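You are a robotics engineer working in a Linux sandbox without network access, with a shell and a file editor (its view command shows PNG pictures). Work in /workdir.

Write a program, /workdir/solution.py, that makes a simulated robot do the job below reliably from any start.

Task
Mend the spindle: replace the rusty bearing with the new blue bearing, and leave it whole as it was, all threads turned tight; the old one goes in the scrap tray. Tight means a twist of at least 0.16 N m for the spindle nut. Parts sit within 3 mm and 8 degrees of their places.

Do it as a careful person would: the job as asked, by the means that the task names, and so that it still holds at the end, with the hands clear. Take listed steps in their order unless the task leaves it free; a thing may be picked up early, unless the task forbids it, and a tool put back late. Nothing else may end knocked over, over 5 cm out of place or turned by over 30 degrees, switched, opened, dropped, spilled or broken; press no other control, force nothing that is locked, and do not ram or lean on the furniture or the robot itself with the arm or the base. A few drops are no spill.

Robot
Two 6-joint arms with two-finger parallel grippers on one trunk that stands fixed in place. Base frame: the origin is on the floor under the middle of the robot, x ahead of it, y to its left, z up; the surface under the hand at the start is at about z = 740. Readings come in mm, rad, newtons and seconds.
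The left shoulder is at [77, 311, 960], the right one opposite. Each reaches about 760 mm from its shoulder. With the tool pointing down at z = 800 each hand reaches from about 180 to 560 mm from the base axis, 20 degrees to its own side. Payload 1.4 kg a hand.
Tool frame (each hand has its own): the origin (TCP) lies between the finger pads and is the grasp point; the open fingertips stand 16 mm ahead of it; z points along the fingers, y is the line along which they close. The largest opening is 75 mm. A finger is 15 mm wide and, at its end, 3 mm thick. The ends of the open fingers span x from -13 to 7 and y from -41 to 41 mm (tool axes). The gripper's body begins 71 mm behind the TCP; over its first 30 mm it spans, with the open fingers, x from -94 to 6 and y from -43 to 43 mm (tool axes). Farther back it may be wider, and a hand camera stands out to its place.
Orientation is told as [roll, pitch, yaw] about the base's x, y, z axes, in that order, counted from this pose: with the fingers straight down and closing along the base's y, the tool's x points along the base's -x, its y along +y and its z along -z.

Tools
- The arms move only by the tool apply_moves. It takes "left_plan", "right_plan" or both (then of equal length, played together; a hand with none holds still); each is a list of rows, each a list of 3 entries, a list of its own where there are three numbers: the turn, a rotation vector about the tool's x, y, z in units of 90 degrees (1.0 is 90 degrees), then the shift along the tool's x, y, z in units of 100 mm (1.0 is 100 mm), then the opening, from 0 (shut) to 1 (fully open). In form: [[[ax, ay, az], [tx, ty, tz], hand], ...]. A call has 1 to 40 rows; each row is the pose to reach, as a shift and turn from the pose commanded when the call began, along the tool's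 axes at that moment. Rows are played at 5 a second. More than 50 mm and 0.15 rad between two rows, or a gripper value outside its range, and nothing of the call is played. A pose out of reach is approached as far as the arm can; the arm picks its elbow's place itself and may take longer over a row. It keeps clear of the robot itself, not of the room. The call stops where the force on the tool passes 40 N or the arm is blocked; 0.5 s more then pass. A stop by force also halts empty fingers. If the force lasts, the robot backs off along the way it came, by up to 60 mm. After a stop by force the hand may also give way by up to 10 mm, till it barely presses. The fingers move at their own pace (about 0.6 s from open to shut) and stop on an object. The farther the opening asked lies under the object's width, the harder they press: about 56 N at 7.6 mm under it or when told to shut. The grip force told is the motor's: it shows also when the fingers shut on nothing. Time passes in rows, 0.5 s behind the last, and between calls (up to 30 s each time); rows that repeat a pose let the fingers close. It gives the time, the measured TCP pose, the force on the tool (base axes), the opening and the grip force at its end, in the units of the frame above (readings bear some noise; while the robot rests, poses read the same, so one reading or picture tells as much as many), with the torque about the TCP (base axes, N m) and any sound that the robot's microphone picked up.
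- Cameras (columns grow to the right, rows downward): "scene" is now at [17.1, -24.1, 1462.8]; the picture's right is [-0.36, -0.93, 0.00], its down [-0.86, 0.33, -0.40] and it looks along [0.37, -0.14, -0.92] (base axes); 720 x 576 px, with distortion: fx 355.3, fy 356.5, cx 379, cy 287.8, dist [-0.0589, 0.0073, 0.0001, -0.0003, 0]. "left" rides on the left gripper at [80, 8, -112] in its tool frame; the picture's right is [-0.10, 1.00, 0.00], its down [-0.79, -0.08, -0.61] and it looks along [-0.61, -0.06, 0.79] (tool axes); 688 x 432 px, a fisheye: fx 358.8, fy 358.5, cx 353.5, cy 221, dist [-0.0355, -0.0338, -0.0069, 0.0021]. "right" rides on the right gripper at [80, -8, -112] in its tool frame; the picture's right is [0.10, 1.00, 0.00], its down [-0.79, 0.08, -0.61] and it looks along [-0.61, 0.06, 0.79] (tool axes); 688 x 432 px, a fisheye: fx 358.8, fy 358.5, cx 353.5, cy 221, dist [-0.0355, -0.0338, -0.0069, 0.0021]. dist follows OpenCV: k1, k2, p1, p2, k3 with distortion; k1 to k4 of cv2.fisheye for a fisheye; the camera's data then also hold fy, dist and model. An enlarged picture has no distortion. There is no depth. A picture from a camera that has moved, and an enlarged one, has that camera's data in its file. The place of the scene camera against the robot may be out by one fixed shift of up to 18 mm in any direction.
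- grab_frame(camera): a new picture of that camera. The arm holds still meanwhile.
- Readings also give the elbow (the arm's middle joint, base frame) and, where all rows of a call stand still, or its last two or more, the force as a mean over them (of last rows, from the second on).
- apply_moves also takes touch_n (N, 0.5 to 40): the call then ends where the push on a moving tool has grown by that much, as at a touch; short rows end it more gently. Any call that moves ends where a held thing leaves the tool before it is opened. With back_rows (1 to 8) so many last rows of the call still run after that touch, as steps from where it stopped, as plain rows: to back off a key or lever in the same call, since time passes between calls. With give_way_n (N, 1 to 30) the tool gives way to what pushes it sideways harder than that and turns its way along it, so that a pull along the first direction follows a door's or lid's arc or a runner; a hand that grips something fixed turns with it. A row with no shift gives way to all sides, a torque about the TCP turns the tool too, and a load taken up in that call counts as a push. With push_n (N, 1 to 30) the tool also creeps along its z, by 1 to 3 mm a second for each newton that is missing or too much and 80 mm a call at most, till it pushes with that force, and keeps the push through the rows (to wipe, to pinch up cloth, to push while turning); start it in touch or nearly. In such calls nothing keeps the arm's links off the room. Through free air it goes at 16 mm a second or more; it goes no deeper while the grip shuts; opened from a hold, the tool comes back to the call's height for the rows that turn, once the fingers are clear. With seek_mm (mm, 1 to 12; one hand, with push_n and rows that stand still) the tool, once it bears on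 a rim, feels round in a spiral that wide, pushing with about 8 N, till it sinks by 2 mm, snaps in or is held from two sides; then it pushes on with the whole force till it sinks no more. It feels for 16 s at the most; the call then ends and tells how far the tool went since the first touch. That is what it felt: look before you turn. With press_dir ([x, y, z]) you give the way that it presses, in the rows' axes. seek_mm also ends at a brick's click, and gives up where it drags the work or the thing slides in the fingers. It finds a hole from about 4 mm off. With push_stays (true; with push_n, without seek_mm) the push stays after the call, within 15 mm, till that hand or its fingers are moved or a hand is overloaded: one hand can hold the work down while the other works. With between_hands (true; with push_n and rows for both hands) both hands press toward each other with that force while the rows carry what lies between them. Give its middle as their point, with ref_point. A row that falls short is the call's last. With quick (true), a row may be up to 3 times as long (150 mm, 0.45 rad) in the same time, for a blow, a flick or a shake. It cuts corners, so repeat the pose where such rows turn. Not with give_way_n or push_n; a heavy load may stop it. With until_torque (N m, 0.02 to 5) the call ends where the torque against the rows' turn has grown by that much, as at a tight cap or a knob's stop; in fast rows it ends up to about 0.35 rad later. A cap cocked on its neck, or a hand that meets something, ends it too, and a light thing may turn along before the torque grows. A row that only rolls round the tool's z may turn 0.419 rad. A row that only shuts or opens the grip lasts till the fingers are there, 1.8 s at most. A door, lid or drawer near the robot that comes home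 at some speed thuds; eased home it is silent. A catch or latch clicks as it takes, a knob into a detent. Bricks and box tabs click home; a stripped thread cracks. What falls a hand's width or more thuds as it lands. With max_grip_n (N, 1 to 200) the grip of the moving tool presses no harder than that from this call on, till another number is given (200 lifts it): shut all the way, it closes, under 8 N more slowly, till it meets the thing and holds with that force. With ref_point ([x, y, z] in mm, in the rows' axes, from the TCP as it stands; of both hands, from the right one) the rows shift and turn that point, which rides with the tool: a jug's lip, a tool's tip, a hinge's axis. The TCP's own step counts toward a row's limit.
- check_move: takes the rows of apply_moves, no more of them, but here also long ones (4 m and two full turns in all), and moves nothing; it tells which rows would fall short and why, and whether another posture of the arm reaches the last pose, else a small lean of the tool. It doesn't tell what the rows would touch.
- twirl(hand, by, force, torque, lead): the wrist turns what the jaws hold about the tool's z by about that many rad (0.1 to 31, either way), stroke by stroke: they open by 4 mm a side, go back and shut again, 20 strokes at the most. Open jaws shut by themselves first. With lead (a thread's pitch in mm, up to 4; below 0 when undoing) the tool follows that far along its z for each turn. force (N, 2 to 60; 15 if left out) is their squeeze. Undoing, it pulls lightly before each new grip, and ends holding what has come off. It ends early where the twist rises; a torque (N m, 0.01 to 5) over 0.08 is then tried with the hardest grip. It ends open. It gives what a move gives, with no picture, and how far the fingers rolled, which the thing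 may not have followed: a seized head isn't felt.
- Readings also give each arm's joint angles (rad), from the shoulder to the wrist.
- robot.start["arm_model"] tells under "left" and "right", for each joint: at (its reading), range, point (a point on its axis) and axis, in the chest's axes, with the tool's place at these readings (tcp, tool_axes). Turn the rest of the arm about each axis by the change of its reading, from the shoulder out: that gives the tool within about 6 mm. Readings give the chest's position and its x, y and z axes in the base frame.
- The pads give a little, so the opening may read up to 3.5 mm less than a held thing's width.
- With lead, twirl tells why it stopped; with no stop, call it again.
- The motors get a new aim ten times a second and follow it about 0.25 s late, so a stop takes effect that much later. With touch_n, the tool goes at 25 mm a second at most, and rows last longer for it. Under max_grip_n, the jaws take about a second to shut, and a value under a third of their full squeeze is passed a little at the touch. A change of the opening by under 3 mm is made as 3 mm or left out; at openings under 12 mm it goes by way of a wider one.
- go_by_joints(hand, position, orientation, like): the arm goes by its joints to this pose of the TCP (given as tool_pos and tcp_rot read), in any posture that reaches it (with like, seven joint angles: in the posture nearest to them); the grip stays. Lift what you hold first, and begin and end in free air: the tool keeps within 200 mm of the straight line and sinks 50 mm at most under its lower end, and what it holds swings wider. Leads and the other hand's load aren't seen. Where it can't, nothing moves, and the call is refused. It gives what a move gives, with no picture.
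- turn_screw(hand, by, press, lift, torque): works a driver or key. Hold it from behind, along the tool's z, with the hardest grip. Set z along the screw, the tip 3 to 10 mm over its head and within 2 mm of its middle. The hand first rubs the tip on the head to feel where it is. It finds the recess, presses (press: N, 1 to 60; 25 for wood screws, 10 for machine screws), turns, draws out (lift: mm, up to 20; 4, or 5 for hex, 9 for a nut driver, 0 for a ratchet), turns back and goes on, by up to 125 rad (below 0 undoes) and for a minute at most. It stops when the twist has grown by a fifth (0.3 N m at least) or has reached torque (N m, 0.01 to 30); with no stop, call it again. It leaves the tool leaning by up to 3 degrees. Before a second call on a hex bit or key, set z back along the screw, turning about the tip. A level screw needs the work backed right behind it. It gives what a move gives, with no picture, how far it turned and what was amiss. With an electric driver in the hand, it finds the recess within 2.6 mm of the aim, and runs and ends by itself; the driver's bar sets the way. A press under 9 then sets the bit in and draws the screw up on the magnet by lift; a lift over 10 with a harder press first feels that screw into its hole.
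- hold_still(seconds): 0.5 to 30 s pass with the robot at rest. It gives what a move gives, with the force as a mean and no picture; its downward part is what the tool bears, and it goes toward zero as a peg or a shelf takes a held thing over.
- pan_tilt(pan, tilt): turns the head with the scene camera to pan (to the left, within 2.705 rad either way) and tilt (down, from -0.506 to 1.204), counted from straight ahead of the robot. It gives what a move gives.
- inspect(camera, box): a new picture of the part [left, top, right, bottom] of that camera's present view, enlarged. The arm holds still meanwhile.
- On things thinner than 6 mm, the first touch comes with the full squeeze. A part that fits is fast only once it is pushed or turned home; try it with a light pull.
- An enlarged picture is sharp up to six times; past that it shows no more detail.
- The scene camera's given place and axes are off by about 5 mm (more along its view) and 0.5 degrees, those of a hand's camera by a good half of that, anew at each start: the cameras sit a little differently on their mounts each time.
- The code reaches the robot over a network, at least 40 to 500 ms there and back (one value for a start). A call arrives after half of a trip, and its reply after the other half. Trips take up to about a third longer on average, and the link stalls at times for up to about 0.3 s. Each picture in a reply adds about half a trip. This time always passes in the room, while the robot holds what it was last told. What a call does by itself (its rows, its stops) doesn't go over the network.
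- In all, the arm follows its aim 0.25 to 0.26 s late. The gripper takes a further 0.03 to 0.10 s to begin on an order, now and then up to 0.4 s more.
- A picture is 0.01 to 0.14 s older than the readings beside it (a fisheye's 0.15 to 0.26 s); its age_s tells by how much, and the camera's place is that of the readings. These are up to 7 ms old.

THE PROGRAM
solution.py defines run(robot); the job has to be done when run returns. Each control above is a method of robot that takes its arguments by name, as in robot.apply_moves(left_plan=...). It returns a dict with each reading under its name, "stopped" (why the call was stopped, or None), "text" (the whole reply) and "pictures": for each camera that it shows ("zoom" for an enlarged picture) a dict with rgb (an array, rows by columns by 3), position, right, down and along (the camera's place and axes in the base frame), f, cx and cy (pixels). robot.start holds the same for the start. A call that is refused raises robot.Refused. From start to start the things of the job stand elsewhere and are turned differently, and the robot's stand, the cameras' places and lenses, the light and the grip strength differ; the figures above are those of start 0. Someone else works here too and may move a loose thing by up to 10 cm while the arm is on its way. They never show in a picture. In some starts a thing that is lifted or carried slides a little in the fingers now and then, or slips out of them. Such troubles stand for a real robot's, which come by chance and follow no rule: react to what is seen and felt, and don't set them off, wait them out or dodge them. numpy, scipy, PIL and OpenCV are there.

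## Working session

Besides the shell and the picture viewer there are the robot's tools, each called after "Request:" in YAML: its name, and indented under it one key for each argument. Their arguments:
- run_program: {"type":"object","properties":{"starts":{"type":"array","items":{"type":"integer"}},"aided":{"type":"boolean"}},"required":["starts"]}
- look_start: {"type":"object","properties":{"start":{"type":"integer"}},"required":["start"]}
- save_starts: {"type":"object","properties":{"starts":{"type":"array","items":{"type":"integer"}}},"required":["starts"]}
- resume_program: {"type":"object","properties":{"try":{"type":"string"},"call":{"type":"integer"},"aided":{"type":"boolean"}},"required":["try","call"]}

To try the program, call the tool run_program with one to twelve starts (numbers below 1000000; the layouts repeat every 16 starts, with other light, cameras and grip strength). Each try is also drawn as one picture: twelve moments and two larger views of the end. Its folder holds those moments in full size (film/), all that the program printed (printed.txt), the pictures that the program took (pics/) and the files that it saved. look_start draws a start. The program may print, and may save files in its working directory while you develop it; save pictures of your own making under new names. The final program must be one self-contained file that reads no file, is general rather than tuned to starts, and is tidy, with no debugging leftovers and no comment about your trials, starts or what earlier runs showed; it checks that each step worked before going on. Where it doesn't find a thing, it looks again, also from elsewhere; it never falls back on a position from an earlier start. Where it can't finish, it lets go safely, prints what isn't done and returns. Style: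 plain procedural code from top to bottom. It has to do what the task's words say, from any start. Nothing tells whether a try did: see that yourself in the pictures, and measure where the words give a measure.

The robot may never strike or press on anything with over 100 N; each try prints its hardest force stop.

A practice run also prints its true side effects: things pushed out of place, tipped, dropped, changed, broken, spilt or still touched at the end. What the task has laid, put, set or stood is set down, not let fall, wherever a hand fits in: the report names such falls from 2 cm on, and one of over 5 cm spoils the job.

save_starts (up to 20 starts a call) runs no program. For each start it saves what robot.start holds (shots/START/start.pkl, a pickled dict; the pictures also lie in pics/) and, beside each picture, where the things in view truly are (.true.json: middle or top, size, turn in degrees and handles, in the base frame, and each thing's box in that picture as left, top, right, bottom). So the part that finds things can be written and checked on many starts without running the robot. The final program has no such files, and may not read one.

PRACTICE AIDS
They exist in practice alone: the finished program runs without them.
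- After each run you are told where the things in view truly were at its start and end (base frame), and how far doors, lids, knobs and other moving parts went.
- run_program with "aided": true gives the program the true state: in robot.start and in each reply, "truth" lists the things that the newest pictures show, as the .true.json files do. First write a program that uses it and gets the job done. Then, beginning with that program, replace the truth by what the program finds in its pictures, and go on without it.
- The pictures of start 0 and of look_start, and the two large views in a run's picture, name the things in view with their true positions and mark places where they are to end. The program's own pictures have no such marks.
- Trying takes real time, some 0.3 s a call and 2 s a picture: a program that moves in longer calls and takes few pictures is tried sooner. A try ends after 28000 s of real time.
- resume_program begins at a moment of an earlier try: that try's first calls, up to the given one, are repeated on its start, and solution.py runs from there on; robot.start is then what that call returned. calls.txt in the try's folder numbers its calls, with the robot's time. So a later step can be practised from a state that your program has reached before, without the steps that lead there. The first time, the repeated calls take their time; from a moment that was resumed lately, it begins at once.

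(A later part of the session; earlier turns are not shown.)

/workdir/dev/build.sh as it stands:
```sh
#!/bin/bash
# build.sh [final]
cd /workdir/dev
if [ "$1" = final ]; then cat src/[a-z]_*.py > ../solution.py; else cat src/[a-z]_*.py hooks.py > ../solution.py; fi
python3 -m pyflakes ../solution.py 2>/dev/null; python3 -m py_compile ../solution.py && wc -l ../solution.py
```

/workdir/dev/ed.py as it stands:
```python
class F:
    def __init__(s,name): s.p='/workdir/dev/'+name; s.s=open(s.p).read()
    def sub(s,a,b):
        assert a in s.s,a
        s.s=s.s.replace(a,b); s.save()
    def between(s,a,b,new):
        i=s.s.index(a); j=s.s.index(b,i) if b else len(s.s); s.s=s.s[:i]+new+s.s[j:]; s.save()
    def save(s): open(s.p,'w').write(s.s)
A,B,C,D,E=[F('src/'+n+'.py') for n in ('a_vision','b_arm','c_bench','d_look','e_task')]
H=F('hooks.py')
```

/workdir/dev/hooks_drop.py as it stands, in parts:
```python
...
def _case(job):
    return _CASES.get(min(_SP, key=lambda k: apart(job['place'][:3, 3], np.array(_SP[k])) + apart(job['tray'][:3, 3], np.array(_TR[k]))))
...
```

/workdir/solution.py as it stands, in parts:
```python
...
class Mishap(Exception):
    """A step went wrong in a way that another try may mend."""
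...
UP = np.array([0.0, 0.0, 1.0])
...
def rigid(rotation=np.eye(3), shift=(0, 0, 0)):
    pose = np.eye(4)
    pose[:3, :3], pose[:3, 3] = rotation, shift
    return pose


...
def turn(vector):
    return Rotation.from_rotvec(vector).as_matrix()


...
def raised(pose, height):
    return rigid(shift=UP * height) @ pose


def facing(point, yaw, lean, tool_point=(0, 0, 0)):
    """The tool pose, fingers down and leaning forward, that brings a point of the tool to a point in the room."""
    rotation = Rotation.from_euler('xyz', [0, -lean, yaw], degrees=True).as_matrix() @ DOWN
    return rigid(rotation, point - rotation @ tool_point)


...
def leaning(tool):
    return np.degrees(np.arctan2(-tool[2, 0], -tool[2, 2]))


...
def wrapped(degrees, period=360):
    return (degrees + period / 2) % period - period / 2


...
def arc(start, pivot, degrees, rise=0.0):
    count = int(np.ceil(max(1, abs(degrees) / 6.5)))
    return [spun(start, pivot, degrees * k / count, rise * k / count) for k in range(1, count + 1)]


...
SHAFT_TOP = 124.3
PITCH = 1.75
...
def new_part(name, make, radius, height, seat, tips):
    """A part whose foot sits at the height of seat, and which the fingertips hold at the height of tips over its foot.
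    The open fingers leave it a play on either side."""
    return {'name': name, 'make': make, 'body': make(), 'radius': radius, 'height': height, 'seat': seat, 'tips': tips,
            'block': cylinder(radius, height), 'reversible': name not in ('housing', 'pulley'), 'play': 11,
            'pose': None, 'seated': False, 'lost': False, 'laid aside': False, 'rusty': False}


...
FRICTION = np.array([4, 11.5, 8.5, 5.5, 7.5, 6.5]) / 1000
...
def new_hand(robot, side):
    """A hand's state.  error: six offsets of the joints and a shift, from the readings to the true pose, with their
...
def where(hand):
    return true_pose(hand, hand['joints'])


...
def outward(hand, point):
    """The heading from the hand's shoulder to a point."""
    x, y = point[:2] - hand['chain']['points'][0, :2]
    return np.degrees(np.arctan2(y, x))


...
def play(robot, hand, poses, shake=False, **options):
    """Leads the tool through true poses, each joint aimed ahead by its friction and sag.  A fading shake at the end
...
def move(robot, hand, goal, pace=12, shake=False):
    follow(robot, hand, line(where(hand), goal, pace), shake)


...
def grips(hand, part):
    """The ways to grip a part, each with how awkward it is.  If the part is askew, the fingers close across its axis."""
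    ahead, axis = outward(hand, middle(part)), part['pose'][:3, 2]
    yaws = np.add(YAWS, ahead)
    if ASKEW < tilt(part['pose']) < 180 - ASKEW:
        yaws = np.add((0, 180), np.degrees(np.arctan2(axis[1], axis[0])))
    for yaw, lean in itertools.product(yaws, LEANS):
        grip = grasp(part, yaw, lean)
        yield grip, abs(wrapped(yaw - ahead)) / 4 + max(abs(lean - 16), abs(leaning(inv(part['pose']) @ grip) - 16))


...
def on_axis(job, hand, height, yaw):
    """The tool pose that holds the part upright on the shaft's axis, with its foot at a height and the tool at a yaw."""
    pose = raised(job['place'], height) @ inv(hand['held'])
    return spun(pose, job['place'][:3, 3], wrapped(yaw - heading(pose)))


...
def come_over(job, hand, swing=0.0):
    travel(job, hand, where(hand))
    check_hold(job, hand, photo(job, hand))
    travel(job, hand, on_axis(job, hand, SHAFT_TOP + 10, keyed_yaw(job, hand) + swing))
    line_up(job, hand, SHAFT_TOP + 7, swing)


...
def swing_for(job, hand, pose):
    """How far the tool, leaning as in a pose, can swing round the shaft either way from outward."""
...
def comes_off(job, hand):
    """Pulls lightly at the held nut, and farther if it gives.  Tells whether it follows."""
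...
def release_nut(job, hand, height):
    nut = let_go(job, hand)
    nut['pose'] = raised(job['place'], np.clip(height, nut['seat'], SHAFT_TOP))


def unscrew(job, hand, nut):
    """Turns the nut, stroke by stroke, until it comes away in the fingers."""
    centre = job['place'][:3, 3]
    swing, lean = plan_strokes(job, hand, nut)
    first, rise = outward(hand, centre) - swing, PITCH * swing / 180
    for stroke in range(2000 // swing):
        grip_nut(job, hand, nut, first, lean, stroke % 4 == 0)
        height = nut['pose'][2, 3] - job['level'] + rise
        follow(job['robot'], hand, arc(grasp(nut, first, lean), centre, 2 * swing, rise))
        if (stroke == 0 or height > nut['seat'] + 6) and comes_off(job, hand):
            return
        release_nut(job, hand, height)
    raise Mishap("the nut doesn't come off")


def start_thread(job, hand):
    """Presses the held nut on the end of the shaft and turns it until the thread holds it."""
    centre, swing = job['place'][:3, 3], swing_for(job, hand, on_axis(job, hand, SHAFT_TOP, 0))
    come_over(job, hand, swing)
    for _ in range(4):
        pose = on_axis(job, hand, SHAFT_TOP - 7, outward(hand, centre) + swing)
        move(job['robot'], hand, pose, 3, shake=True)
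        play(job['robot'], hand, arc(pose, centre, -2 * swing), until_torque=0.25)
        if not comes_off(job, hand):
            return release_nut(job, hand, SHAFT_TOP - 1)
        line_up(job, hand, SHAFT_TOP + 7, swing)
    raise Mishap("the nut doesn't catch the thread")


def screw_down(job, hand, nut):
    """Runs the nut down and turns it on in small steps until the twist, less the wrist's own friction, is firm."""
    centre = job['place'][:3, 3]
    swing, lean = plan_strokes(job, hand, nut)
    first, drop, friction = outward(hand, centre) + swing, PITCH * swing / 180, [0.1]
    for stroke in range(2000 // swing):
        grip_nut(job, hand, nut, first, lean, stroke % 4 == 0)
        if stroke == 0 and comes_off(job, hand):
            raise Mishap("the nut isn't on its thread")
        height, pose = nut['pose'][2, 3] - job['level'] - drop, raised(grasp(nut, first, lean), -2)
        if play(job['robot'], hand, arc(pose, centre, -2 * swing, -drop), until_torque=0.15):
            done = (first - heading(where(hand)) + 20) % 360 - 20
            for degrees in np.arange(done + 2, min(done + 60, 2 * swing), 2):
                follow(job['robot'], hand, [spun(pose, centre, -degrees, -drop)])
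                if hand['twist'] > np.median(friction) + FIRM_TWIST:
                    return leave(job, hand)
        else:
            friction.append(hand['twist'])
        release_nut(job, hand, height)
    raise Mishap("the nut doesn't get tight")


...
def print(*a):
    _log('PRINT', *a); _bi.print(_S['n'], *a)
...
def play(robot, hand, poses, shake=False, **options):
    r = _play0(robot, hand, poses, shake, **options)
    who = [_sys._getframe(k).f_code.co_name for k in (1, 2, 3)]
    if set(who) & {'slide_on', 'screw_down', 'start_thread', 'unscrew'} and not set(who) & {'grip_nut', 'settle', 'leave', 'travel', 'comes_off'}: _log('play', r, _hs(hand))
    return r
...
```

Request:
run_program:
  starts: [43,28,29,30,31,36,41,34,35,37,39,33]
  aided: true

```text
start 43: the program ran to its end; ended at 1725 s after 495 calls; force stops 0; side effects: none; picture: runs/032_start43/film.png
truly, at the start (base frame, mm): blue bearing middle [429.0, -46.0, 746.0], turned 80.0 degrees; spindle housing middle [530.0, 250.0, 807.0], turned -90.0 degrees; belt pulley middle [530.0, 250.0, 841.0], turned -90.0 degrees; spindle nut middle [530.0, 250.0, 861.0], turned -90.0 degrees; scrap tray top [449.0, 113.0, 744.0], turned -169.0 degrees; scrap tray middle [449.0, 113.0, 753.0], turned -169.0 degrees
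truly, at the end (base frame, mm): blue bearing middle [530.0, 250.0, 788.0], turned 73.0 degrees; blue bearing middle [530.0, 250.0, 824.0], turned -90.0 degrees; spindle housing middle [531.0, 250.0, 807.0], turned -89.0 degrees; belt pulley middle [530.0, 250.0, 841.0], turned -89.0 degrees; spindle nut middle [530.0, 250.0, 861.0], turned -4.0 degrees; rusty bearing middle [447.0, 114.0, 750.0], turned -109.0 degrees; scrap tray top [449.0, 113.0, 744.0], turned -169.0 degrees
221 Trying again: the new bearing slipped out of the fingers
495 The spindle is mended.
calls 495 clock 1724.6 real 1427 cpu 106

start 28: the program ran to its end; ended at 1371 s after 443 calls; force stops 0; side effects: none; picture: runs/032_start28/film.png
truly, at the start (base frame, mm): blue bearing middle [509.0, -71.0, 746.0], turned -77.0 degrees; spindle housing middle [480.0, 200.0, 807.0], turned -90.0 degrees; belt pulley middle [480.0, 200.0, 841.0], turned -90.0 degrees; spindle nut middle [480.0, 200.0, 861.0], turned -90.0 degrees; scrap tray top [361.0, 125.0, 744.0], turned -53.0 degrees; scrap tray middle [361.0, 125.0, 753.0], turned -53.0 degrees
truly, at the end (base frame, mm): bearing spacer middle [480.0, 200.0, 806.0], turned -90.0 degrees; blue bearing middle [480.0, 200.0, 824.0], turned -92.0 degrees; spindle housing middle [481.0, 200.0, 807.0], turned -91.0 degrees; belt pulley middle [480.0, 200.0, 841.0], turned -90.0 degrees; spindle nut middle [480.0, 200.0, 861.0], turned 12.0 degrees; rusty bearing middle [360.0, 125.0, 750.0], turned -109.0 degrees; scrap tray top [361.0, 125.0, 744.0], turned -53.0 degrees; scrap tray middle [361.0, 125.0, 753.0], turned -53.0 degrees
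443 The spindle is mended.
calls 443 clock 1370.5 real 1247 cpu 76

start 29: the program ran to its end; ended at 1485 s after 464 calls; force stops 0; side effects: none; picture: runs/032_start29/film.png
truly, at the start (base frame, mm): blue bearing middle [317.0, -33.0, 746.0], turned 9.0 degrees; spindle housing middle [430.0, 50.0, 807.0], turned -90.0 degrees; belt pulley middle [430.0, 50.0, 841.0], turned -90.0 degrees; spindle nut middle [430.0, 50.0, 861.0], turned -90.0 degrees; scrap tray top [494.0, -82.0, 744.0], turned -13.0 degrees; scrap tray middle [494.0, -82.0, 753.0], turned -13.0 degrees
truly, at the end (base frame, mm): blue bearing middle [430.0, 50.0, 788.0], turned 29.0 degrees; bearing spacer middle [430.0, 50.0, 806.0], turned -88.0 degrees; spindle housing middle [430.0, 50.0, 807.0], turned -90.0 degrees; belt pulley middle [430.0, 50.0, 841.0], turned -89.0 degrees; spindle nut middle [430.0, 50.0, 861.0], turned 9.0 degrees; rusty bearing middle [499.0, -86.0, 750.0], turned -97.0 degrees; scrap tray top [494.0, -82.0, 744.0], turned -13.0 degrees
464 The spindle is mended.
calls 464 clock 1485.3 real 1272 cpu 75

start 30: the program ran to its end; ended at 1532 s after 491 calls; force stops 0; side effects: none; picture: runs/032_start30/film.png
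truly, at the start (base frame, mm): blue bearing middle [417.0, 10.0, 746.0], turned 9.0 degrees; spindle housing middle [480.0, 200.0, 807.0], turned -90.0 degrees; belt pulley middle [480.0, 200.0, 841.0], turned -90.0 degrees; spindle nut middle [480.0, 200.0, 861.0], turned -90.0 degrees; scrap tray top [560.0, -100.0, 744.0], turned -90.0 degrees; scrap tray middle [560.0, -100.0, 753.0], turned -90.0 degrees
truly, at the end (base frame, mm): blue bearing middle [480.0, 200.0, 788.0], turned 46.0 degrees; spindle housing middle [481.0, 200.0, 807.0], turned -93.0 degrees; belt pulley middle [480.0, 200.0, 841.0], turned -90.0 degrees; spindle nut middle [480.0, 200.0, 861.0], turned -26.0 degrees; rusty bearing middle [562.0, -102.0, 750.0], turned -143.0 degrees; scrap tray top [560.0, -100.0, 744.0], turned -90.0 degrees
239 Trying again: the new bearing isn't where it was
491 The spindle is mended.
calls 491 clock 1532.2 real 1358 cpu 103

start 31: the program ran to its end; ended at 1590 s after 483 calls; force stops 0; side effects: none; picture: runs/032_start31/film.png
truly, at the start (base frame, mm): blue bearing middle [358.0, -95.0, 746.0], turned -135.0 degrees; spindle housing middle [430.0, 100.0, 807.0], turned -90.0 degrees; belt pulley middle [430.0, 100.0, 841.0], turned -90.0 degrees; spindle nut middle [430.0, 100.0, 861.0], turned -90.0 degrees; scrap tray top [510.0, -200.0, 744.0], turned -90.0 degrees; scrap tray middle [510.0, -200.0, 753.0], turned -90.0 degrees
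truly, at the end (base frame, mm): blue bearing middle [430.0, 100.0, 788.0], turned -109.0 degrees; spindle housing middle [431.0, 100.0, 807.0], turned -90.0 degrees; belt pulley middle [430.0, 100.0, 841.0], turned -90.0 degrees; spindle nut middle [430.0, 100.0, 861.0], turned -21.0 degrees; rusty bearing middle [509.0, -203.0, 750.0], turned -132.0 degrees; scrap tray top [510.0, -200.0, 744.0], turned -90.0 degrees
276 Trying again: the spacer slipped out of the fingers
483 The spindle is mended.
calls 483 clock 1590.2 real 1415 cpu 101

start 36: the program ran to its end; ended at 2328 s after 791 calls; force stops 0; side effects: none; picture: runs/032_start36/film.png
truly, at the start (base frame, mm): blue bearing middle [556.0, -224.0, 746.0], turned 163.0 degrees; spindle housing middle [530.0, 100.0, 807.0], turned -90.0 degrees; belt pulley middle [530.0, 100.0, 841.0], turned -90.0 degrees; spindle nut middle [530.0, 100.0, 861.0], turned -90.0 degrees; scrap tray top [385.0, -54.0, 744.0], turned -86.0 degrees; scrap tray middle [385.0, -54.0, 753.0], turned -86.0 degrees
truly, at the end (base frame, mm): blue bearing middle [530.0, 100.0, 788.0], turned -160.0 degrees; spindle housing middle [530.0, 100.0, 807.0], turned -93.0 degrees; belt pulley middle [530.0, 100.0, 841.0], turned -90.0 degrees; spindle nut middle [530.0, 100.0, 861.0], turned -26.0 degrees; rusty bearing middle [386.0, -58.0, 750.0], turned -112.0 degrees; scrap tray top [385.0, -54.0, 744.0], turned -86.0 degrees
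169 Trying again: the pulley slipped out of the fingers
410 Trying again: the housing isn't where it was
538 Trying again: the nut doesn't catch the thread
625 Trying again: the nut doesn't catch the thread
791 The spindle is mended.
calls 791 clock 2327.9 real 1834 cpu 128

start 41: the program ran to its end; ended at 1699 s after 573 calls; force stops 0; side effects: none; picture: runs/032_start41/film.png
truly, at the start (base frame, mm): blue bearing middle [604.0, -10.0, 746.0], turned 144.0 degrees; spindle housing middle [530.0, 150.0, 807.0], turned -90.0 degrees; belt pulley middle [530.0, 150.0, 841.0], turned -90.0 degrees; spindle nut middle [530.0, 150.0, 861.0], turned -90.0 degrees; scrap tray top [452.0, -153.0, 744.0], turned 62.0 degrees; scrap tray middle [452.0, -153.0, 753.0], turned 62.0 degrees
truly, at the end (base frame, mm): blue bearing middle [530.0, 150.0, 788.0], turned 159.0 degrees; spindle housing middle [531.0, 150.0, 807.0], turned -90.0 degrees; belt pulley middle [530.0, 150.0, 841.0], turned -90.0 degrees; spindle nut middle [530.0, 150.0, 861.0], turned -40.0 degrees; rusty bearing middle [456.0, -156.0, 750.0], turned -122.0 degrees; scrap tray top [452.0, -153.0, 744.0], turned 62.0 degrees
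573 The spindle is mended.
calls 573 clock 1699.2 real 1426 cpu 84

start 34: the program ran to its end; ended at 1429 s after 460 calls; force stops 0; side effects: none; picture: runs/032_start34/film.png
truly, at the start (base frame, mm): blue bearing middle [427.0, 198.0, 746.0], turned 139.0 degrees; spindle housing middle [530.0, 200.0, 807.0], turned -90.0 degrees; belt pulley middle [530.0, 200.0, 841.0], turned -90.0 degrees; spindle nut middle [530.0, 200.0, 861.0], turned -90.0 degrees; scrap tray top [514.0, 55.0, 744.0], turned 179.0 degrees; scrap tray middle [514.0, 55.0, 753.0], turned 179.0 degrees
truly, at the end (base frame, mm): blue bearing middle [530.0, 200.0, 788.0], turned 143.0 degrees; blue bearing middle [530.0, 200.0, 824.0], turned -90.0 degrees; spindle housing middle [531.0, 200.0, 807.0], turned -90.0 degrees; belt pulley middle [530.0, 200.0, 841.0], turned -90.0 degrees; spindle nut middle [530.0, 200.0, 861.0], turned 4.0 degrees; rusty bearing middle [515.0, 55.0, 750.0], turned -105.0 degrees; scrap tray top [514.0, 55.0, 744.0], turned 179.0 degrees
460 The spindle is mended.
calls 460 clock 1428.7 real 1263 cpu 81

start 35: the program ran to its end; ended at 1646 s after 460 calls; force stops 0; side effects: none; picture: runs/032_start35/film.png
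truly, at the start (base frame, mm): blue bearing middle [386.0, 203.0, 746.0], turned 63.0 degrees; spindle housing middle [480.0, 250.0, 807.0], turned -90.0 degrees; belt pulley middle [480.0, 250.0, 841.0], turned -90.0 degrees; spindle nut middle [480.0, 250.0, 861.0], turned -90.0 degrees; scrap tray top [516.0, 45.0, 744.0], turned -175.0 degrees; scrap tray middle [516.0, 45.0, 753.0], turned -175.0 degrees
truly, at the end (base frame, mm): spindle housing middle [480.0, 250.0, 807.0], turned -90.0 degrees; belt pulley middle [480.0, 250.0, 841.0], turned -89.0 degrees; spindle nut middle [480.0, 250.0, 861.0], turned 19.0 degrees; rusty bearing middle [521.0, 41.0, 750.0], turned -113.0 degrees; scrap tray top [516.0, 45.0, 744.0], turned -175.0 degrees
460 The spindle is mended.
calls 460 clock 1645.8 real 1396 cpu 74

start 37: the program ran to its end; ended at 1699 s after 530 calls; force stops 0; side effects: none; picture: runs/032_start37/film.png
truly, at the start (base frame, mm): blue bearing middle [445.0, 32.0, 746.0], turned 136.0 degrees; spindle housing middle [380.0, 100.0, 807.0], turned -90.0 degrees; belt pulley middle [380.0, 100.0, 841.0], turned -90.0 degrees; spindle nut middle [380.0, 100.0, 861.0], turned -90.0 degrees; scrap tray top [460.0, -200.0, 744.0], turned -90.0 degrees; scrap tray middle [460.0, -200.0, 753.0], turned -90.0 degrees
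truly, at the end (base frame, mm): blue bearing middle [380.0, 100.0, 788.0], turned 119.0 degrees; spindle housing middle [380.0, 100.0, 807.0], turned -90.0 degrees; belt pulley middle [380.0, 100.0, 841.0], turned -90.0 degrees; spindle nut middle [380.0, 100.0, 861.0], turned -17.0 degrees; rusty bearing middle [457.0, -203.0, 750.0], turned -173.0 degrees; scrap tray top [460.0, -200.0, 744.0], turned -90.0 degrees; scrap tray middle [460.0, -200.0, 753.0], turned -90.0 degrees
294 Trying again: the upper bearing isn't where it was
406 Trying again: the left hand doesn't get to its place
530 The spindle is mended.
calls 530 clock 1698.5 real 1472 cpu 108

start 39: the program ran to its end; ended at 1482 s after 465 calls; force stops 0; side effects: none; picture: runs/032_start39/film.png
truly, at the start (base frame, mm): blue bearing middle [507.0, -89.0, 746.0], turned -24.0 degrees; spindle housing middle [480.0, 200.0, 807.0], turned -90.0 degrees; belt pulley middle [480.0, 200.0, 841.0], turned -90.0 degrees; spindle nut middle [480.0, 200.0, 861.0], turned -90.0 degrees; scrap tray top [369.0, 81.0, 744.0], turned 84.0 degrees; scrap tray middle [369.0, 81.0, 753.0], turned 84.0 degrees; spindle leaflet middle [672.0, 91.0, 873.0], turned -91.0 degrees
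truly, at the end (base frame, mm): blue bearing middle [480.0, 200.0, 788.0], turned 3.0 degrees; spindle housing middle [480.0, 200.0, 807.0], turned -90.0 degrees; belt pulley middle [480.0, 200.0, 841.0], turned -90.0 degrees; spindle nut middle [480.0, 200.0, 861.0], turned -28.0 degrees; rusty bearing middle [365.0, 83.0, 750.0], turned -112.0 degrees; scrap tray top [369.0, 81.0, 744.0], turned 84.0 degrees
465 The spindle is mended.
calls 465 clock 1481.5 real 1311 cpu 78

start 33: the program ran to its end; ended at 1569 s after 475 calls; force stops 0; side effects: none; picture: runs/032_start33/film.png
truly, at the start (base frame, mm): blue bearing middle [526.0, 247.0, 746.0], turned 56.0 degrees; spindle housing middle [430.0, 200.0, 807.0], turned -90.0 degrees; belt pulley middle [430.0, 200.0, 841.0], turned -90.0 degrees; spindle nut middle [430.0, 200.0, 861.0], turned -90.0 degrees; scrap tray top [510.0, -100.0, 744.0], turned -90.0 degrees; scrap tray middle [510.0, -100.0, 753.0], turned -90.0 degrees
truly, at the end (base frame, mm): blue bearing middle [430.0, 200.0, 788.0], turned 47.0 degrees; spindle housing middle [430.0, 200.0, 807.0], turned -90.0 degrees; belt pulley middle [430.0, 200.0, 841.0], turned -90.0 degrees; spindle nut middle [430.0, 200.0, 861.0], turned -7.0 degrees; rusty bearing middle [511.0, -103.0, 750.0], turned -132.0 degrees; scrap tray top [510.0, -100.0, 744.0], turned -90.0 degrees
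475 The spindle is mended.
calls 475 clock 1568.4 real 1424 cpu 95
```

```bash
cd /workdir/runs; awk '$1>=492 && $1<=540' 032_start36/log.txt | grep -v "fit sight\|line_up" | cut -c1-185 | head -70
```

```text
 492 1453.4           truth spindle nut (528.0, 101.0, 878.0) -159.0 1
 492 1453.4     travel l [ -2.9   1.4 151.9] [ -0.1 -14.  -23.1] w30.4 tw0.01 foot [ -1.4   0.7 131.4] tilt 0.5 yaw -13.2
 493 1456.3            truth spindle nut (525.0, 100.0, 874.0) -159.0 2
 494 1459.3            truth spindle nut (529.0, 99.0, 878.0) -159.0 1
 494 1459.3      settle n2 miss [-0.1  0.4  0.1] l [ -1.5   0.4 151.7] [ -0.1 -14.2 -23.1] w30.4 tw0.0 foot [  0.   -0.3 131.2] tilt 0.4 yaw -13.1
 495 1459.3        fit check_hold 0.73 shift [ 0.   0.  -0.1] turn [-0.  0.  0.]
 496 1462.9            truth spindle nut (532.0, 100.0, 880.0) -159.0 0
 497 1465.9            truth spindle nut (529.0, 101.0, 877.0) -159.0 1
 498 1468.9            truth spindle nut (529.0, 100.0, 878.0) -159.0 1
 498 1468.9      settle n3 miss [ 0.6 -0.2  0.7] l [ -2.3   0.9 151. ] [ -0.2 -14.5 -23. ] w30.4 tw-0.05 foot [ -0.7   0.2 130.6] tilt 0.1 yaw -13.2
 499 1472.7           truth spindle nut (530.0, 100.0, 871.0) -159.0 0
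 499 1472.7     play False l [ -2.1   0.  143.6] [ -0.2 -14.7 -23. ] w30.4 tw-0.02 foot [ -0.5  -0.8 123.3] tilt 0.2 yaw -13.2
 500 1473.5     play False l [ -1.    1.5 143.2] [ -0.1 -14.9 -22.8] w30.4 tw0.0 foot [  0.8   0.7 122.8] tilt 0.3 yaw -12.9
 501 1477.1           truth spindle nut (530.0, 102.0, 879.0) -159.0 0
 502 1480.7           truth spindle nut (531.0, 102.0, 896.0) -159.0 1
 502 1480.7     comes_off True l [ -0.7   1.8 169.9] [  0.  -14.9 -22.7] w30.4 tw-0.05 foot [  1.1   1.1 149.5] tilt 0.4 yaw -12.8 n2 F[-4.7, 2.0, -2.3]
 503 1484.0            truth spindle nut (532.0, 101.0, 883.0) -159.0 1
 504 1487.0            truth spindle nut (529.0, 102.0, 873.0) -159.0 0
 505 1490.0            truth spindle nut (531.0, 101.0, 878.0) -159.0 1
 505 1490.0      settle n3 miss [-0.5  0.1  0.6] l [ -1.2   0.6 151.1] [ -0.1 -14.7 -23. ] w30.4 tw0.0 foot [  0.5  -0.1 130.7] tilt 0.2 yaw -13.2
 506 1490.0        fit check_hold 0.75 shift [-0.3 -0.   0.4] turn [ 0.  -1.2 -0.1]
 507 1493.7            truth spindle nut (531.0, 101.0, 882.0) -159.0 0
 508 1496.6            truth spindle nut (531.0, 100.0, 883.0) -159.0 0
 509 1499.6            truth spindle nut (527.0, 101.0, 874.0) -159.0 2
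 510 1502.6            truth spindle nut (529.0, 100.0, 879.0) -159.0 1
 510 1502.6      settle n4 miss [ 0.  -0.2  0.2] l [ -1.6   0.9 151.8] [ -0.1 -13.5 -22.9] w30.4 tw-0.02 foot [  0.    0.1 131.1] tilt 0.2 yaw -13.0
 511 1506.3     play False l [ -1.5   0.2 143.9] [  0.2 -13.7 -23.1] w30.4 tw-0.03 foot [  0.3  -0.4 123.2] tilt 0.5 yaw -13.0
 512 1507.1     play False l [ -1.    1.4 143.5] [  0.1 -13.7 -22.9] w30.4 tw-0.01 foot [  0.7   0.7 122.8] tilt 0.4 yaw -13.0
 513 1510.7           truth spindle nut (529.0, 101.0, 877.0) -159.0 0
 514 1514.5           truth spindle nut (532.0, 100.0, 900.0) -159.0 1
 514 1514.5     comes_off True l [  1.3   0.2 173.6] [  0.1 -14.4 -22.9] w30.4 tw0.01 foot [  3.2  -0.6 152.9] tilt 1.1 yaw -12.9 n2 F[-9.4, 3.9, -3.3]
 515 1517.8            truth spindle nut (529.0, 101.0, 880.0) -159.0 0
 515 1517.8      settle n1 miss [-0.1 -0.6 -1.1] l [ -1.6   1.3 153.1] [  0.1 -13.1 -22.9] w30.4 tw0.0 foot [  0.    0.7 132.4] tilt 0.3 yaw -12.9
 516 1517.8        fit check_hold 0.77 shift [-0.   0.   0.1] turn [ 0.1 -1.  -0.3]
 517 1521.7            truth spindle nut (529.0, 101.0, 875.0) -159.0 1
 518 1524.7            truth spindle nut (528.0, 101.0, 874.0) -159.0 1
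 519 1527.6            truth spindle nut (531.0, 100.0, 884.0) -159.0 0
 520 1530.6            truth spindle nut (529.0, 101.0, 878.0) -159.0 1
 520 1530.6      settle n4 miss [ 1.2 -0.2  0.3] l [ -2.6   0.7 151.8] [  0.3 -12.3 -23.3] w30.4 tw-0.06 foot [ -1.2   0.2 131. ] tilt 0.1 yaw -13.0
 521 1534.4           truth spindle nut (530.0, 100.0, 871.0) -160.0 0
 521 1534.4     play False l [ -0.6   1.1 144.5] [  0.1 -12.9 -22.9] w30.4 tw0.01 foot [  1.    0.6 123.7] tilt 0.5 yaw -12.6
 522 1535.2     play False l [ -0.8  -0.1 144.3] [  0.1 -12.9 -23.1] w30.4 tw-0.02 foot [  0.7  -0.7 123.5] tilt 0.5 yaw -12.8
 523 1538.7           truth spindle nut (528.0, 101.0, 877.0) -159.0 0
 524 1542.6           truth spindle nut (529.0, 99.0, 899.0) -160.0 1
 524 1542.6     comes_off True l [ -0.5   0.3 173.2] [ -0.  -13.4 -23. ] w30.4 tw0.01 foot [  1.2  -0.4 152.4] tilt 1.0 yaw -12.8 n2 F[-11.6, 4.6, -4.3]
 525 1546.0            truth spindle nut (529.0, 101.0, 875.0) -157.0 6
 525 1546.0      settle n1 miss [-0.2 -1.4  2.2] l [ -1.2   1.8 149.9] [  0.2 -12.2 -22.9] w30.4 tw-0.03 foot [  0.1   1.4 129.1] tilt 0.2 yaw -12.6
 526 1546.0        fit check_hold 0.73 shift [ 0.8 -0.2  0.8] turn [ 0.5  4.8 -1.8]
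 527 1549.6            truth spindle nut (529.0, 101.0, 875.0) -158.0 8
 528 1552.7            truth spindle nut (529.0, 100.0, 879.0) -159.0 9
 528 1552.7      settle n2 miss [ 0.7 -0.3  0.2] l [ -3.2   1.1 152.7] [  1.  -17.1 -23.3] w30.4 tw0.06 foot [ -0.7   0.3 131.1] tilt 0.1 yaw -11.1
 529 1556.5           truth spindle nut (530.0, 100.0, 871.0) -158.0 0
 529 1556.5     play False l [ -3.3   1.1 145. ] [  1.2 -17.4 -23.4] w30.4 tw0.03 foot [ -0.7   0.3 123.3] tilt 0.2 yaw -11.2
 530 1557.3     play False l [ -3.1   1.7 144.1] [  1.1 -17.3 -23.1] w30.4 tw-0.02 foot [ -0.5   0.9 122.4] tilt 0.1 yaw -11.0
 531 1560.9           truth spindle nut (529.0, 101.0, 881.0) -158.0 1
 532 1564.5           truth spindle nut (529.0, 101.0, 889.0) -158.0 1
 532 1564.5     comes_off True l [ -4.6   1.6 164.4] [  1.1 -17.  -23.2] w30.4 tw-0.03 foot [ -2.1   0.8 142.7] tilt 0.2 yaw -11.0 n2 F[0.1, 0.2, -2.0]
 533 1567.7            truth spindle nut (530.0, 99.0, 879.0) -158.0 1
 533 1567.7      settle n1 miss [ 0.6  0.5 -0.6] l [ -3.2   0.3 153.5] [  1.2 -17.1 -23.4] w30.4 tw0.02 foot [ -0.7  -0.4 131.9] tilt 0.1 yaw -11.2
 534 1567.7        fit check_hold 0.75 shift [-0.5  0.   0.5] turn [ 0.  -1.4 -0.1]
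 535 1571.4            truth spindle nut (531.0, 99.0, 882.0) -158.0 0
 536 1574.3            truth spindle nut (527.0, 102.0, 874.0) -158.0 1
 537 1577.3            truth spindle nut (531.0, 101.0, 878.0) -158.0 1
 538 1580.3            truth spindle nut (531.0, 101.0, 880.0) -158.0 0
 538 1580.3      settle n4 miss [-1.  -0.5 -1.4] l [ -1.7   1.3 154.8] [  1.1 -15.9 -23.2] w30.4 tw-0.03 foot [  1.    0.4 132.8] tilt 0.2 yaw -11.0
 538 1580.3  PRINT Trying again: the nut doesn't catch the thread
 538 1580.3  lay_aside left
 539 1583.7         truth spindle nut (527.0, 103.0, 875.0) -158.0 2
 539 1583.7   travel l [ -5.4   2.9 149.5] [  1.  -14.7 -23.4] w30.4 tw-0.02 foot [ -3.2   2.2 127.4] tilt 1.0 yaw -11.2
 540 1583.7     fit check_hold 0.73 shift [-0.  -0.   0.1] turn [ 0.  -0.1 -0.1]
```

```bash
cd /workdir/runs; awk '$1>=383 && $1<=412' 032_start37/log.txt | cut -c1-185 | head -60
```

```text
 384 1197.4     settle n2 miss [0.2 0.2 0.4] l [  4.1 121.8  18.5] [ -0.1 -14.9 -13. ] w54.6 tw0.01
 385 1199.4     jaws l [  4.3 122.6  18.5] [ -0.1 -14.9 -12.9] w31.0 tw0.03
 385 1199.4    start_thread left
 386 1204.1           truth spindle nut (387.0, 222.0, 809.0) -170.0 1
 386 1204.1     travel l [  1.8 123.   81.1] [ -0.2 -14.3 -12.9] w31.0 tw0.02 foot [  4.3 122.4  62.2] tilt 0.2 yaw 0.0
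 387 1204.1       fit check_hold 0.69 shift [-0.6 -0.2  0.5] turn [ 0.  -0.2 -0. ]
 388 1210.0           truth spindle nut (381.0, 102.0, 879.0) -98.0 1
 388 1210.0     travel l [ -2.   -0.7 151.7] [  0.4 -14.2  58.3] w31.0 tw0.0 foot [ -0.3   2.1 132.4] tilt 0.4 yaw 71.4
 388 1210.0     line_up left
 389 1213.0            truth spindle nut (381.0, 100.0, 876.0) -98.0 1
 389 1213.0      settle n1 miss [0.2 0.2 1.7] l [ -2.1  -2.8 148.9] [  0.1 -14.1  58.3] w31.0 tw0.06 foot [ -0.2  -0.2 129.6] tilt 0.2 yaw 71.3
 390 1213.0        fit check_hold 0.75 shift [-0.1  0.   0.2] turn [-0.2 -0.   0.5]
 390 1213.0        fit sight 0.71 shift [-1.4 -0.9  0.5] turn [ 0.   0.1 -0.2]
 391 1216.5            truth spindle nut (378.0, 101.0, 876.0) -99.0 1
 392 1219.6            truth spindle nut (380.0, 99.0, 877.0) -99.0 1
 392 1219.6      settle n2 miss [0.1 0.2 0.9] l [ -2.1  -2.9 149.7] [ -0.1 -14.3  58.1] w31.0 tw0.01 foot [ -0.1  -0.1 130.4] tilt 0.2 yaw 70.6
 393 1223.4           truth spindle nut (381.0, 97.0, 871.0) -99.0 1
 393 1223.4     play False l [ -0.7  -4.2 142.8] [ -1.  -14.   58.1] w31.0 tw0.02 foot [  1.5  -1.6 123.4] tilt 0.7 yaw 70.4
 394 1229.7           truth spindle nut (381.0, 96.0, 871.0) 81.0 1
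 394 1229.7     play False l [  3.4  -0.6 142.6] [   0.7  -14.6 -122. ] w31.0 tw0.04 foot [  1.5  -3.6 123.2] tilt 1.0 yaw -109.3
 395 1233.3           truth spindle nut (382.0, 96.0, 883.0) 81.0 1
 396 1236.7           truth spindle nut (380.0, 97.0, 895.0) 81.0 1
 396 1236.7     comes_off True l [  3.    0.2 166.4] [   0.6  -14.6 -122.1] w30.8 tw0.01 foot [  1.1  -2.8 147. ] tilt 1.0 yaw -109.4 n2 F[-4.1, 2.7, -2.2]
 396 1236.7     line_up left
 397 1245.4            truth spindle nut (379.0, 111.0, 886.0) -74.0 89
 398 1246.6            truth spindle nut (380.0, 110.0, 887.0) -74.0 89
 399 1252.0            truth spindle nut (379.0, 108.0, 885.0) -74.0 89
 400 1257.5            truth spindle nut (378.0, 108.0, 885.0) -74.0 89
 401 1262.9            truth spindle nut (380.0, 105.0, 885.0) -74.0 89
 402 1268.5            truth spindle nut (378.0, 109.0, 885.0) -74.0 89
 403 1274.0            truth spindle nut (378.0, 109.0, 884.0) -74.0 89
 404 1279.4            truth spindle nut (380.0, 106.0, 886.0) -74.0 89
 405 1284.8            truth spindle nut (379.0, 108.0, 884.0) -74.0 89
 406 1288.7            truth spindle nut (380.0, 106.0, 885.0) -74.0 89
 406 1288.7  PRINT Trying again: the left hand doesn't get to its place
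 406 1288.7  lay_aside left
 407 1292.4         truth spindle nut (378.0, 104.0, 895.0) -75.0 89
 407 1292.4   travel l [-13.1  -4.3 154.1] [-89.3  -1.8 119.6] w30.8 tw0.06 foot [  4.7   4.2 154. ] tilt 88.6 yaw -171.9
 408 1292.4         truth spindle nut (378.0, 105.0, 895.0) -75.0 89
 408 1292.4     fit check_hold 0.73 shift [ 0.2  0.1 -0.4] turn [-0.2 -0.   0.7]
 409 1301.9         truth spindle nut (451.0, 204.0, 806.0) -171.0 2
 410 1304.3         truth spindle nut (455.0, 205.0, 807.0) -170.0 1
 410 1304.3   travel l [ 71.3 107.4  78.4] [ -0.9 -14.1 -12.7] w30.8 tw0.03 foot [ 74.2 106.3  59.3] tilt 0.2 yaw -0.9
 411 1304.3   looks_bare True
 411 1304.3   set_down left
 412 1308.6          truth spindle nut (456.0, 204.0, 755.0) -170.0 1
```

```bash
cd /workdir/dev; cat > /tmp/e1.py <<'EOF'
from ed import *
E.between("def start_thread", "def screw_down", '''def start_thread(job, hand):
    """Presses the held nut on the end of the shaft and turns it until the thread holds it."""
    centre, swing = job['place'][:3, 3], max(20, swing_for(job, hand, on_axis(job, hand, SHAFT_TOP, 0)))
    for _ in range(4):
        come_over(job, hand, swing)
        pose = on_axis(job, hand, SHAFT_TOP - 7, outward(hand, centre) + swing)
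        move(job['robot'], hand, pose, 3, shake=True)
        play(job['robot'], hand, arc(pose, centre, -2 * swing), until_torque=0.25)
        if not comes_off(job, hand):
            return release_nut(job, hand, SHAFT_TOP - 1)
    raise Mishap("the nut doesn't catch the thread")


''')
A.sub("""    The open fingers leave it a play on either side.\"\"\"""", """    The open fingers leave it a play on either side, and it is best gripped at a lean.\"\"\"""")
A.sub("'play': 11,", "'play': 11, 'lean': 16,")
E.sub("""        yield grip, abs(wrapped(yaw - ahead)) / 4 + max(abs(lean - 16), abs(leaning(inv(part['pose']) @ grip) - 16))""",
"""        leans = np.array([lean, leaning(inv(part['pose']) @ grip)])
        yield grip, abs(wrapped(yaw - ahead)) / 4 + np.abs(leans - part['lean']).max()""")
E.sub("""    first, rise = outward(hand, centre) - swing, PITCH * swing / 180
""", """    first, rise, nut['lean'] = outward(hand, centre) - swing, PITCH * swing / 180, lean + 2
""")
EOF
PYTHONPATH=. python3 /tmp/e1.py; ./build.sh final
cat >> ../solution.py <<'EOF'


def run(robot):
    global SHAKE
    hand = new_hand(robot, 'left'); rng = np.random.default_rng(0); pat = FRICTION * (1, 1, -1, -1, 1, 1)
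    alt = lambda a: np.array(a) * (-1.0) ** np.arange(len(a))
    V = {'A': [0, 2, -2, 1.7, -1.7, 1.4, -1.4, 1.1, -1.1, 0.8, -0.8, 0],
         'B': [0, *np.repeat(alt(np.linspace(1.8, 0.6, 9)), 2), 0],
         'C': [0, *alt(np.linspace(3, 0.9, 12)), 0],
         'D': [0, *alt(np.linspace(2.6, 0.6, 20)), 0],
         'E': [0, *np.repeat(alt(np.linspace(1.6, 0.8, 6)), 2), 0],
         'F': [0, *alt(np.linspace(2.2, 1.0, 10)), 0]}
    sh = hand['chain']['points'][0]
    r, lean = {0: (505, 15), 1: (505, 25), 2: (470, 15), 3: (400, 15)}[int(round(robot.start['left_tool_pos'][0] * 1000 + robot.start['left_tool_pos'][1] * 10)) % 1 + CASE(robot)]
    p = np.array([sh[0] + r * np.cos(0.5), sh[1] + r * np.sin(0.5), 890]); goal = facing(p, np.degrees(0.5), lean)
    move(robot, hand, raised(goal, 60), 20); move(robot, hand, goal, 12, shake=True)
    print('r', r, 'lean', lean, hand['joints'].round(2))
    R = turn(UP * 0.5)
    for name, v in V.items():
        SHAKE = np.outer(v, pat); out = []
        for k in range(10):
            move(robot, hand, rigid(shift=rng.normal(size=3) * (4, 4, 1) + UP * 10 * (-1) ** k) @ goal, 8)
            move(robot, hand, goal, 8, shake=True)
            out.append((where(hand)[:3, 3] - goal[:3, 3]) @ R)
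        out = np.array(out); print(name, 'mean', out.mean(0).round(1), 'sd', out.std(0).round(1), 'z', out[:, 2].round(0).astype(int))
def CASE(robot):
    import os, re
    return _case(robot)
EOF
python3 - <<'EOF'
s=open('/workdir/solution.py').read()
i=s.index("    r, lean = {0:"); j=s.index("def CASE")
body=s[i:j].split('\n')
new="    for r, lean in ((505, 15), (505, 25), (465, 15), (390, 15)):\n"+'\n'.join('    '+l for l in body[1:] if l)+'\n'
open('/workdir/solution.py','w').write(s[:i]+new)
EOF
tail -16 ../solution.py; python3 -m py_compile ../solution.py
```

```text
1591 ../solution.py
         'D': [0, *alt(np.linspace(2.6, 0.6, 20)), 0],
         'E': [0, *np.repeat(alt(np.linspace(1.6, 0.8, 6)), 2), 0],
         'F': [0, *alt(np.linspace(2.2, 1.0, 10)), 0]}
    sh = hand['chain']['points'][0]
    for r, lean in ((505, 15), (505, 25), (465, 15), (390, 15)):
        p = np.array([sh[0] + r * np.cos(0.5), sh[1] + r * np.sin(0.5), 890]); goal = facing(p, np.degrees(0.5), lean)
        move(robot, hand, raised(goal, 60), 20); move(robot, hand, goal, 12, shake=True)
        print('r', r, 'lean', lean, hand['joints'].round(2))
        R = turn(UP * 0.5)
        for name, v in V.items():
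            SHAKE = np.outer(v, pat); out = []
            for k in range(10):
                move(robot, hand, rigid(shift=rng.normal(size=3) * (4, 4, 1) + UP * 10 * (-1) ** k) @ goal, 8)
                move(robot, hand, goal, 8, shake=True)
                out.append((where(hand)[:3, 3] - goal[:3, 3]) @ R)
            out = np.array(out); print(name, 'mean', out.mean(0).round(1), 'sd', out.std(0).round(1), 'z', out[:, 2].round(0).astype(int))
```

Request:
run_program:
  starts: [4,36]
  aided: true

```text
start 4: the program ran to its end; ended at 1332 s after 488 calls; force stops 0; side effects: none; picture: runs/033_start4/film.png
truly, at the start (base frame, mm): blue bearing middle [556.0, -224.0, 746.0], turned 163.0 degrees; spindle housing middle [530.0, 100.0, 807.0], turned -90.0 degrees; belt pulley middle [530.0, 100.0, 841.0], turned -90.0 degrees; spindle nut middle [530.0, 100.0, 861.0], turned -90.0 degrees; scrap tray top [385.0, -54.0, 744.0], turned -86.0 degrees; scrap tray middle [385.0, -54.0, 753.0], turned -86.0 degrees
truly, at the end (base frame, mm): blue bearing middle [556.0, -224.0, 746.0], turned 163.0 degrees; spindle housing middle [530.0, 100.0, 807.0], turned -90.0 degrees; belt pulley middle [530.0, 100.0, 841.0], turned -90.0 degrees; spindle nut middle [530.0, 100.0, 861.0], turned -90.0 degrees; scrap tray top [385.0, -54.0, 744.0], turned -86.0 degrees; scrap tray middle [385.0, -54.0, 753.0], turned -86.0 degrees
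r 505 lean 15 [-0.5   0.94  0.81  1.14  1.57  0.  ]
A mean [-1.1 -0.1 -2. ] sd [0.9 0.6 2.8] z [ 0 -6  2 -3  2 -4 -7 -1 -2 -2]
B mean [ 0.2 -0.2  0.7] sd [1.1 0.5 2.9] z [ 2 -1  3  3 -6  2  3 -3  2  0]
C mean [-0.5 -0.3 -0. ] sd [1.2 0.6 2.9] z [ 2 -1 -5  0  7  2 -3  0  0 -2]
D mean [-1.1 -0.1 -1.9] sd [0.6 0.5 2.5] z [-4 -3  2  4 -4 -1 -3 -2 -3 -4]
E mean [-1.3 -0.6 -1.9] sd [0.9 0.6 1.6] z [-1 -4 -3 -2 -2 -4 -1 -2  2 -3]
F mean [-1.2 -0.6 -2.2] sd [0.7 0.7 1.5] z [-3 -3 -3 -4  1 -2 -2 -2 -1 -2]
r 505 lean 25 [-0.5   0.72  1.23  0.76  1.57  0.  ]
A mean [-1.5 -0.5 -1.4] sd [0.6 0.7 0.9] z [ 0 -1 -1 -2 -2 -3  0 -1 -1 -2]
B mean [-1.4 -0.3 -1.7] sd [0.8 0.5 2.1] z [-5 -1 -1 -4 -3 -1  0  0 -4  2]
C mean [-1.7 -0.2 -2.4] sd [0.9 0.3 1.1] z [-2 -5 -3 -2 -2 -1 -3 -2 -3 -1]
D mean [-1.3 -0.  -1.1] sd [0.5 0.6 1. ] z [-2 -1 -1 -1 -2 -2  0  1 -1 -2]
E mean [-2.   0.3 -2.4] sd [0.8 0.6 1.8] z [-1 -3 -2 -5 -4 -4 -4  1  0 -2]
F mean [-3.  0. -3.] sd [0.7 0.5 1.1] z [-2 -5 -3 -3 -4 -1 -3 -4 -2 -5]
r 465 lean 15 [-0.5   0.72  1.2   0.96  1.57 -0.  ]
A mean [-2.3  0.7 -1.7] sd [0.7 0.5 1.1] z [-1 -3 -1 -3 -3 -3 -1 -2  0 -1]
B mean [-1.6  0.5 -1.8] sd [0.7 0.3 1.2] z [-3 -2  0 -3 -2 -1 -2  0 -4 -2]
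C mean [-2.4  0.8 -1.6] sd [0.7 0.5 1. ] z [-3 -2 -1 -1 -3  0 -1 -2 -2 -1]
D mean [-1.8  0.5 -1.2] sd [0.4 0.5 1.2] z [ 1 -2  0 -1 -1 -3 -1 -1 -3 -2]
E mean [-1.9  0.4 -2.7] sd [1.  0.8 1.6] z [-4 -3 -5 -2 -2 -3 -1 -2  0 -5]
F mean [-1.9  0.5 -2.3] sd [0.7 0.2 1. ] z [-2 -3 -4 -2  0 -2 -3 -2 -1 -2]
r 390 lean 15 [-0.5   0.41  1.67  0.8   1.57  0.  ]
A mean [-1.6  0.9 -1.4] sd [0.9 0.3 1.3] z [ 0 -4 -1 -2  0 -3 -2 -2  1 -2]
B mean [-1.2  0.7 -1.2] sd [0.8 0.5 0.6] z [-1  0 -1  0 -2 -1 -2 -2 -1 -2]
C mean [-1.7  0.9 -1.5] sd [0.6 0.5 0.5] z [-2 -1 -2 -2 -3 -1 -2 -1 -2 -1]
D mean [-1.7  0.8 -1.1] sd [0.9 0.3 0.5] z [ 0 -1 -1 -1 -1 -2 -1 -1 -1 -1]
E mean [-0.9  0.6 -0.7] sd [1.1 0.6 0.9] z [-1 -2 -2  1 -1  1  0 -2 -1  0]
F mean [-1.8  0.9 -1.1] sd [0.7 0.4 0.9] z [-1 -2  1  0 -1 -3  0 -1 -1 -1]

start 36: the program ran to its end; ended at 1192 s after 488 calls; force stops 0; side effects: none; picture: runs/033_start36/film.png
truly, at the start (base frame, mm): blue bearing middle [556.0, -224.0, 746.0], turned 163.0 degrees; spindle housing middle [530.0, 100.0, 807.0], turned -90.0 degrees; belt pulley middle [530.0, 100.0, 841.0], turned -90.0 degrees; spindle nut middle [530.0, 100.0, 861.0], turned -90.0 degrees; scrap tray top [385.0, -54.0, 744.0], turned -86.0 degrees; scrap tray middle [385.0, -54.0, 753.0], turned -86.0 degrees
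truly, at the end (base frame, mm): blue bearing middle [556.0, -224.0, 746.0], turned 163.0 degrees; spindle housing middle [530.0, 100.0, 807.0], turned -90.0 degrees; belt pulley middle [530.0, 100.0, 841.0], turned -90.0 degrees; spindle nut middle [530.0, 100.0, 861.0], turned -90.0 degrees; scrap tray top [385.0, -54.0, 744.0], turned -86.0 degrees; scrap tray middle [385.0, -54.0, 753.0], turned -86.0 degrees
r 505 lean 15 [-0.5   0.95  0.8   1.15  1.57 -0.  ]
A mean [-0.5  0.1 -1. ] sd [0.8 0.6 2. ] z [ 0  1 -4  0 -2 -3 -3  0 -1  3]
B mean [-0.1 -0.1 -1.1] sd [1.1 0.8 2.3] z [-3 -4 -1 -1 -3  2  2 -3 -3  3]
C mean [-1.  -0.2 -2. ] sd [0.5 0.7 2.4] z [-4  0 -1 -1 -1 -5  3 -4 -2 -5]
D mean [-1.4 -0.2 -2.8] sd [1.1 0.7 2.5] z [-5 -2  1  0 -5 -4 -3  0 -3 -7]
E mean [-0.2 -0.1 -0. ] sd [1.2 0.5 2.2] z [ 5 -3 -3  1  0  0 -2  2  1 -1]
F mean [-1.4 -0.1 -2.8] sd [0.4 0.7 2.1] z [ 0 -3 -4  0 -3  0 -4 -5 -4 -5]
r 505 lean 25 [-0.5   0.72  1.24  0.76  1.57 -0.  ]
A mean [-1.3  0.1 -1.9] sd [0.8 1.1 1.4] z [ 0 -1 -3  0 -3 -4 -2 -1 -2 -3]
B mean [-0.6 -0.3 -0.9] sd [1.1 0.7 1.5] z [ 0  1  0 -1 -3  0 -2 -2 -3  1]
C mean [-0.9  0.2 -2.7] sd [1.1 0.6 1.3] z [-5 -2 -4 -2 -3 -2 -4 -1 -1 -3]
D mean [-1.5  0.6 -2.5] sd [0.7 0.7 1.6] z [-2 -2 -1 -1 -2 -6 -1 -5 -2 -2]
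E mean [-1.4  0.3 -3.5] sd [0.8 0.3 1.6] z [-3 -5 -3 -2 -7 -3 -2 -4 -5 -2]
F mean [-1.5  0.  -2.6] sd [0.9 0.7 1.7] z [ 1 -3 -1 -3 -3 -3 -2 -5 -3 -4]
r 465 lean 15 [-0.5   0.72  1.2   0.97  1.57 -0.  ]
A mean [-1.7  0.8 -1.8] sd [0.8 0.7 1.8] z [-1 -3  0 -2 -4  0 -3 -4  1 -1]
B mean [-1.1  0.3 -2.3] sd [1.  0.5 1. ] z [-2 -2 -1 -5 -2 -3 -3 -2  0 -2]
C mean [-1.7  0.6 -2.8] sd [0.8 0.6 1.1] z [-3 -1 -3 -2 -4 -4 -2 -3 -4 -3]
D mean [-1.   0.7 -2.2] sd [1.  0.6 1. ] z [-4 -2 -3 -2 -1 -1 -3 -3 -1 -3]
E mean [-1.7  0.6 -2.7] sd [0.9 0.6 1.7] z [-4 -2 -3 -4  1 -5 -1 -4 -4 -2]
F mean [-1.1  0.9 -3.6] sd [1.  0.6 1.1] z [-4 -4 -5 -3 -1 -2 -5 -2 -5 -4]
r 390 lean 15 [-0.5   0.42  1.67  0.8   1.57 -0.  ]
A mean [-1.   1.  -2.3] sd [0.5 0.6 1. ] z [-2 -3 -1 -3 -3 -3 -3 -3  0 -3]
B mean [-0.8  0.9 -1.9] sd [0.8 0.6 1. ] z [-4 -3 -3 -2  0  0 -1 -2 -2 -1]
C mean [-1.6  0.8 -2.3] sd [0.9 0.5 0.8] z [-2 -4 -1 -2 -2 -2 -2 -3 -2 -3]
D mean [-0.6  1.  -1.9] sd [0.8 0.7 0.7] z [-2 -2 -3 -2 -2 -3 -2 -2 -2  0]
E mean [-1.6  1.  -1.9] sd [1.2 0.7 1.2] z [-2 -1  0 -1 -2 -3 -1 -3 -3 -3]
F mean [-1.6  1.4 -2.2] sd [0.6 0.6 0.9] z [-3 -1 -2 -2 -2 -3 -1 -3 -1 -4]
```

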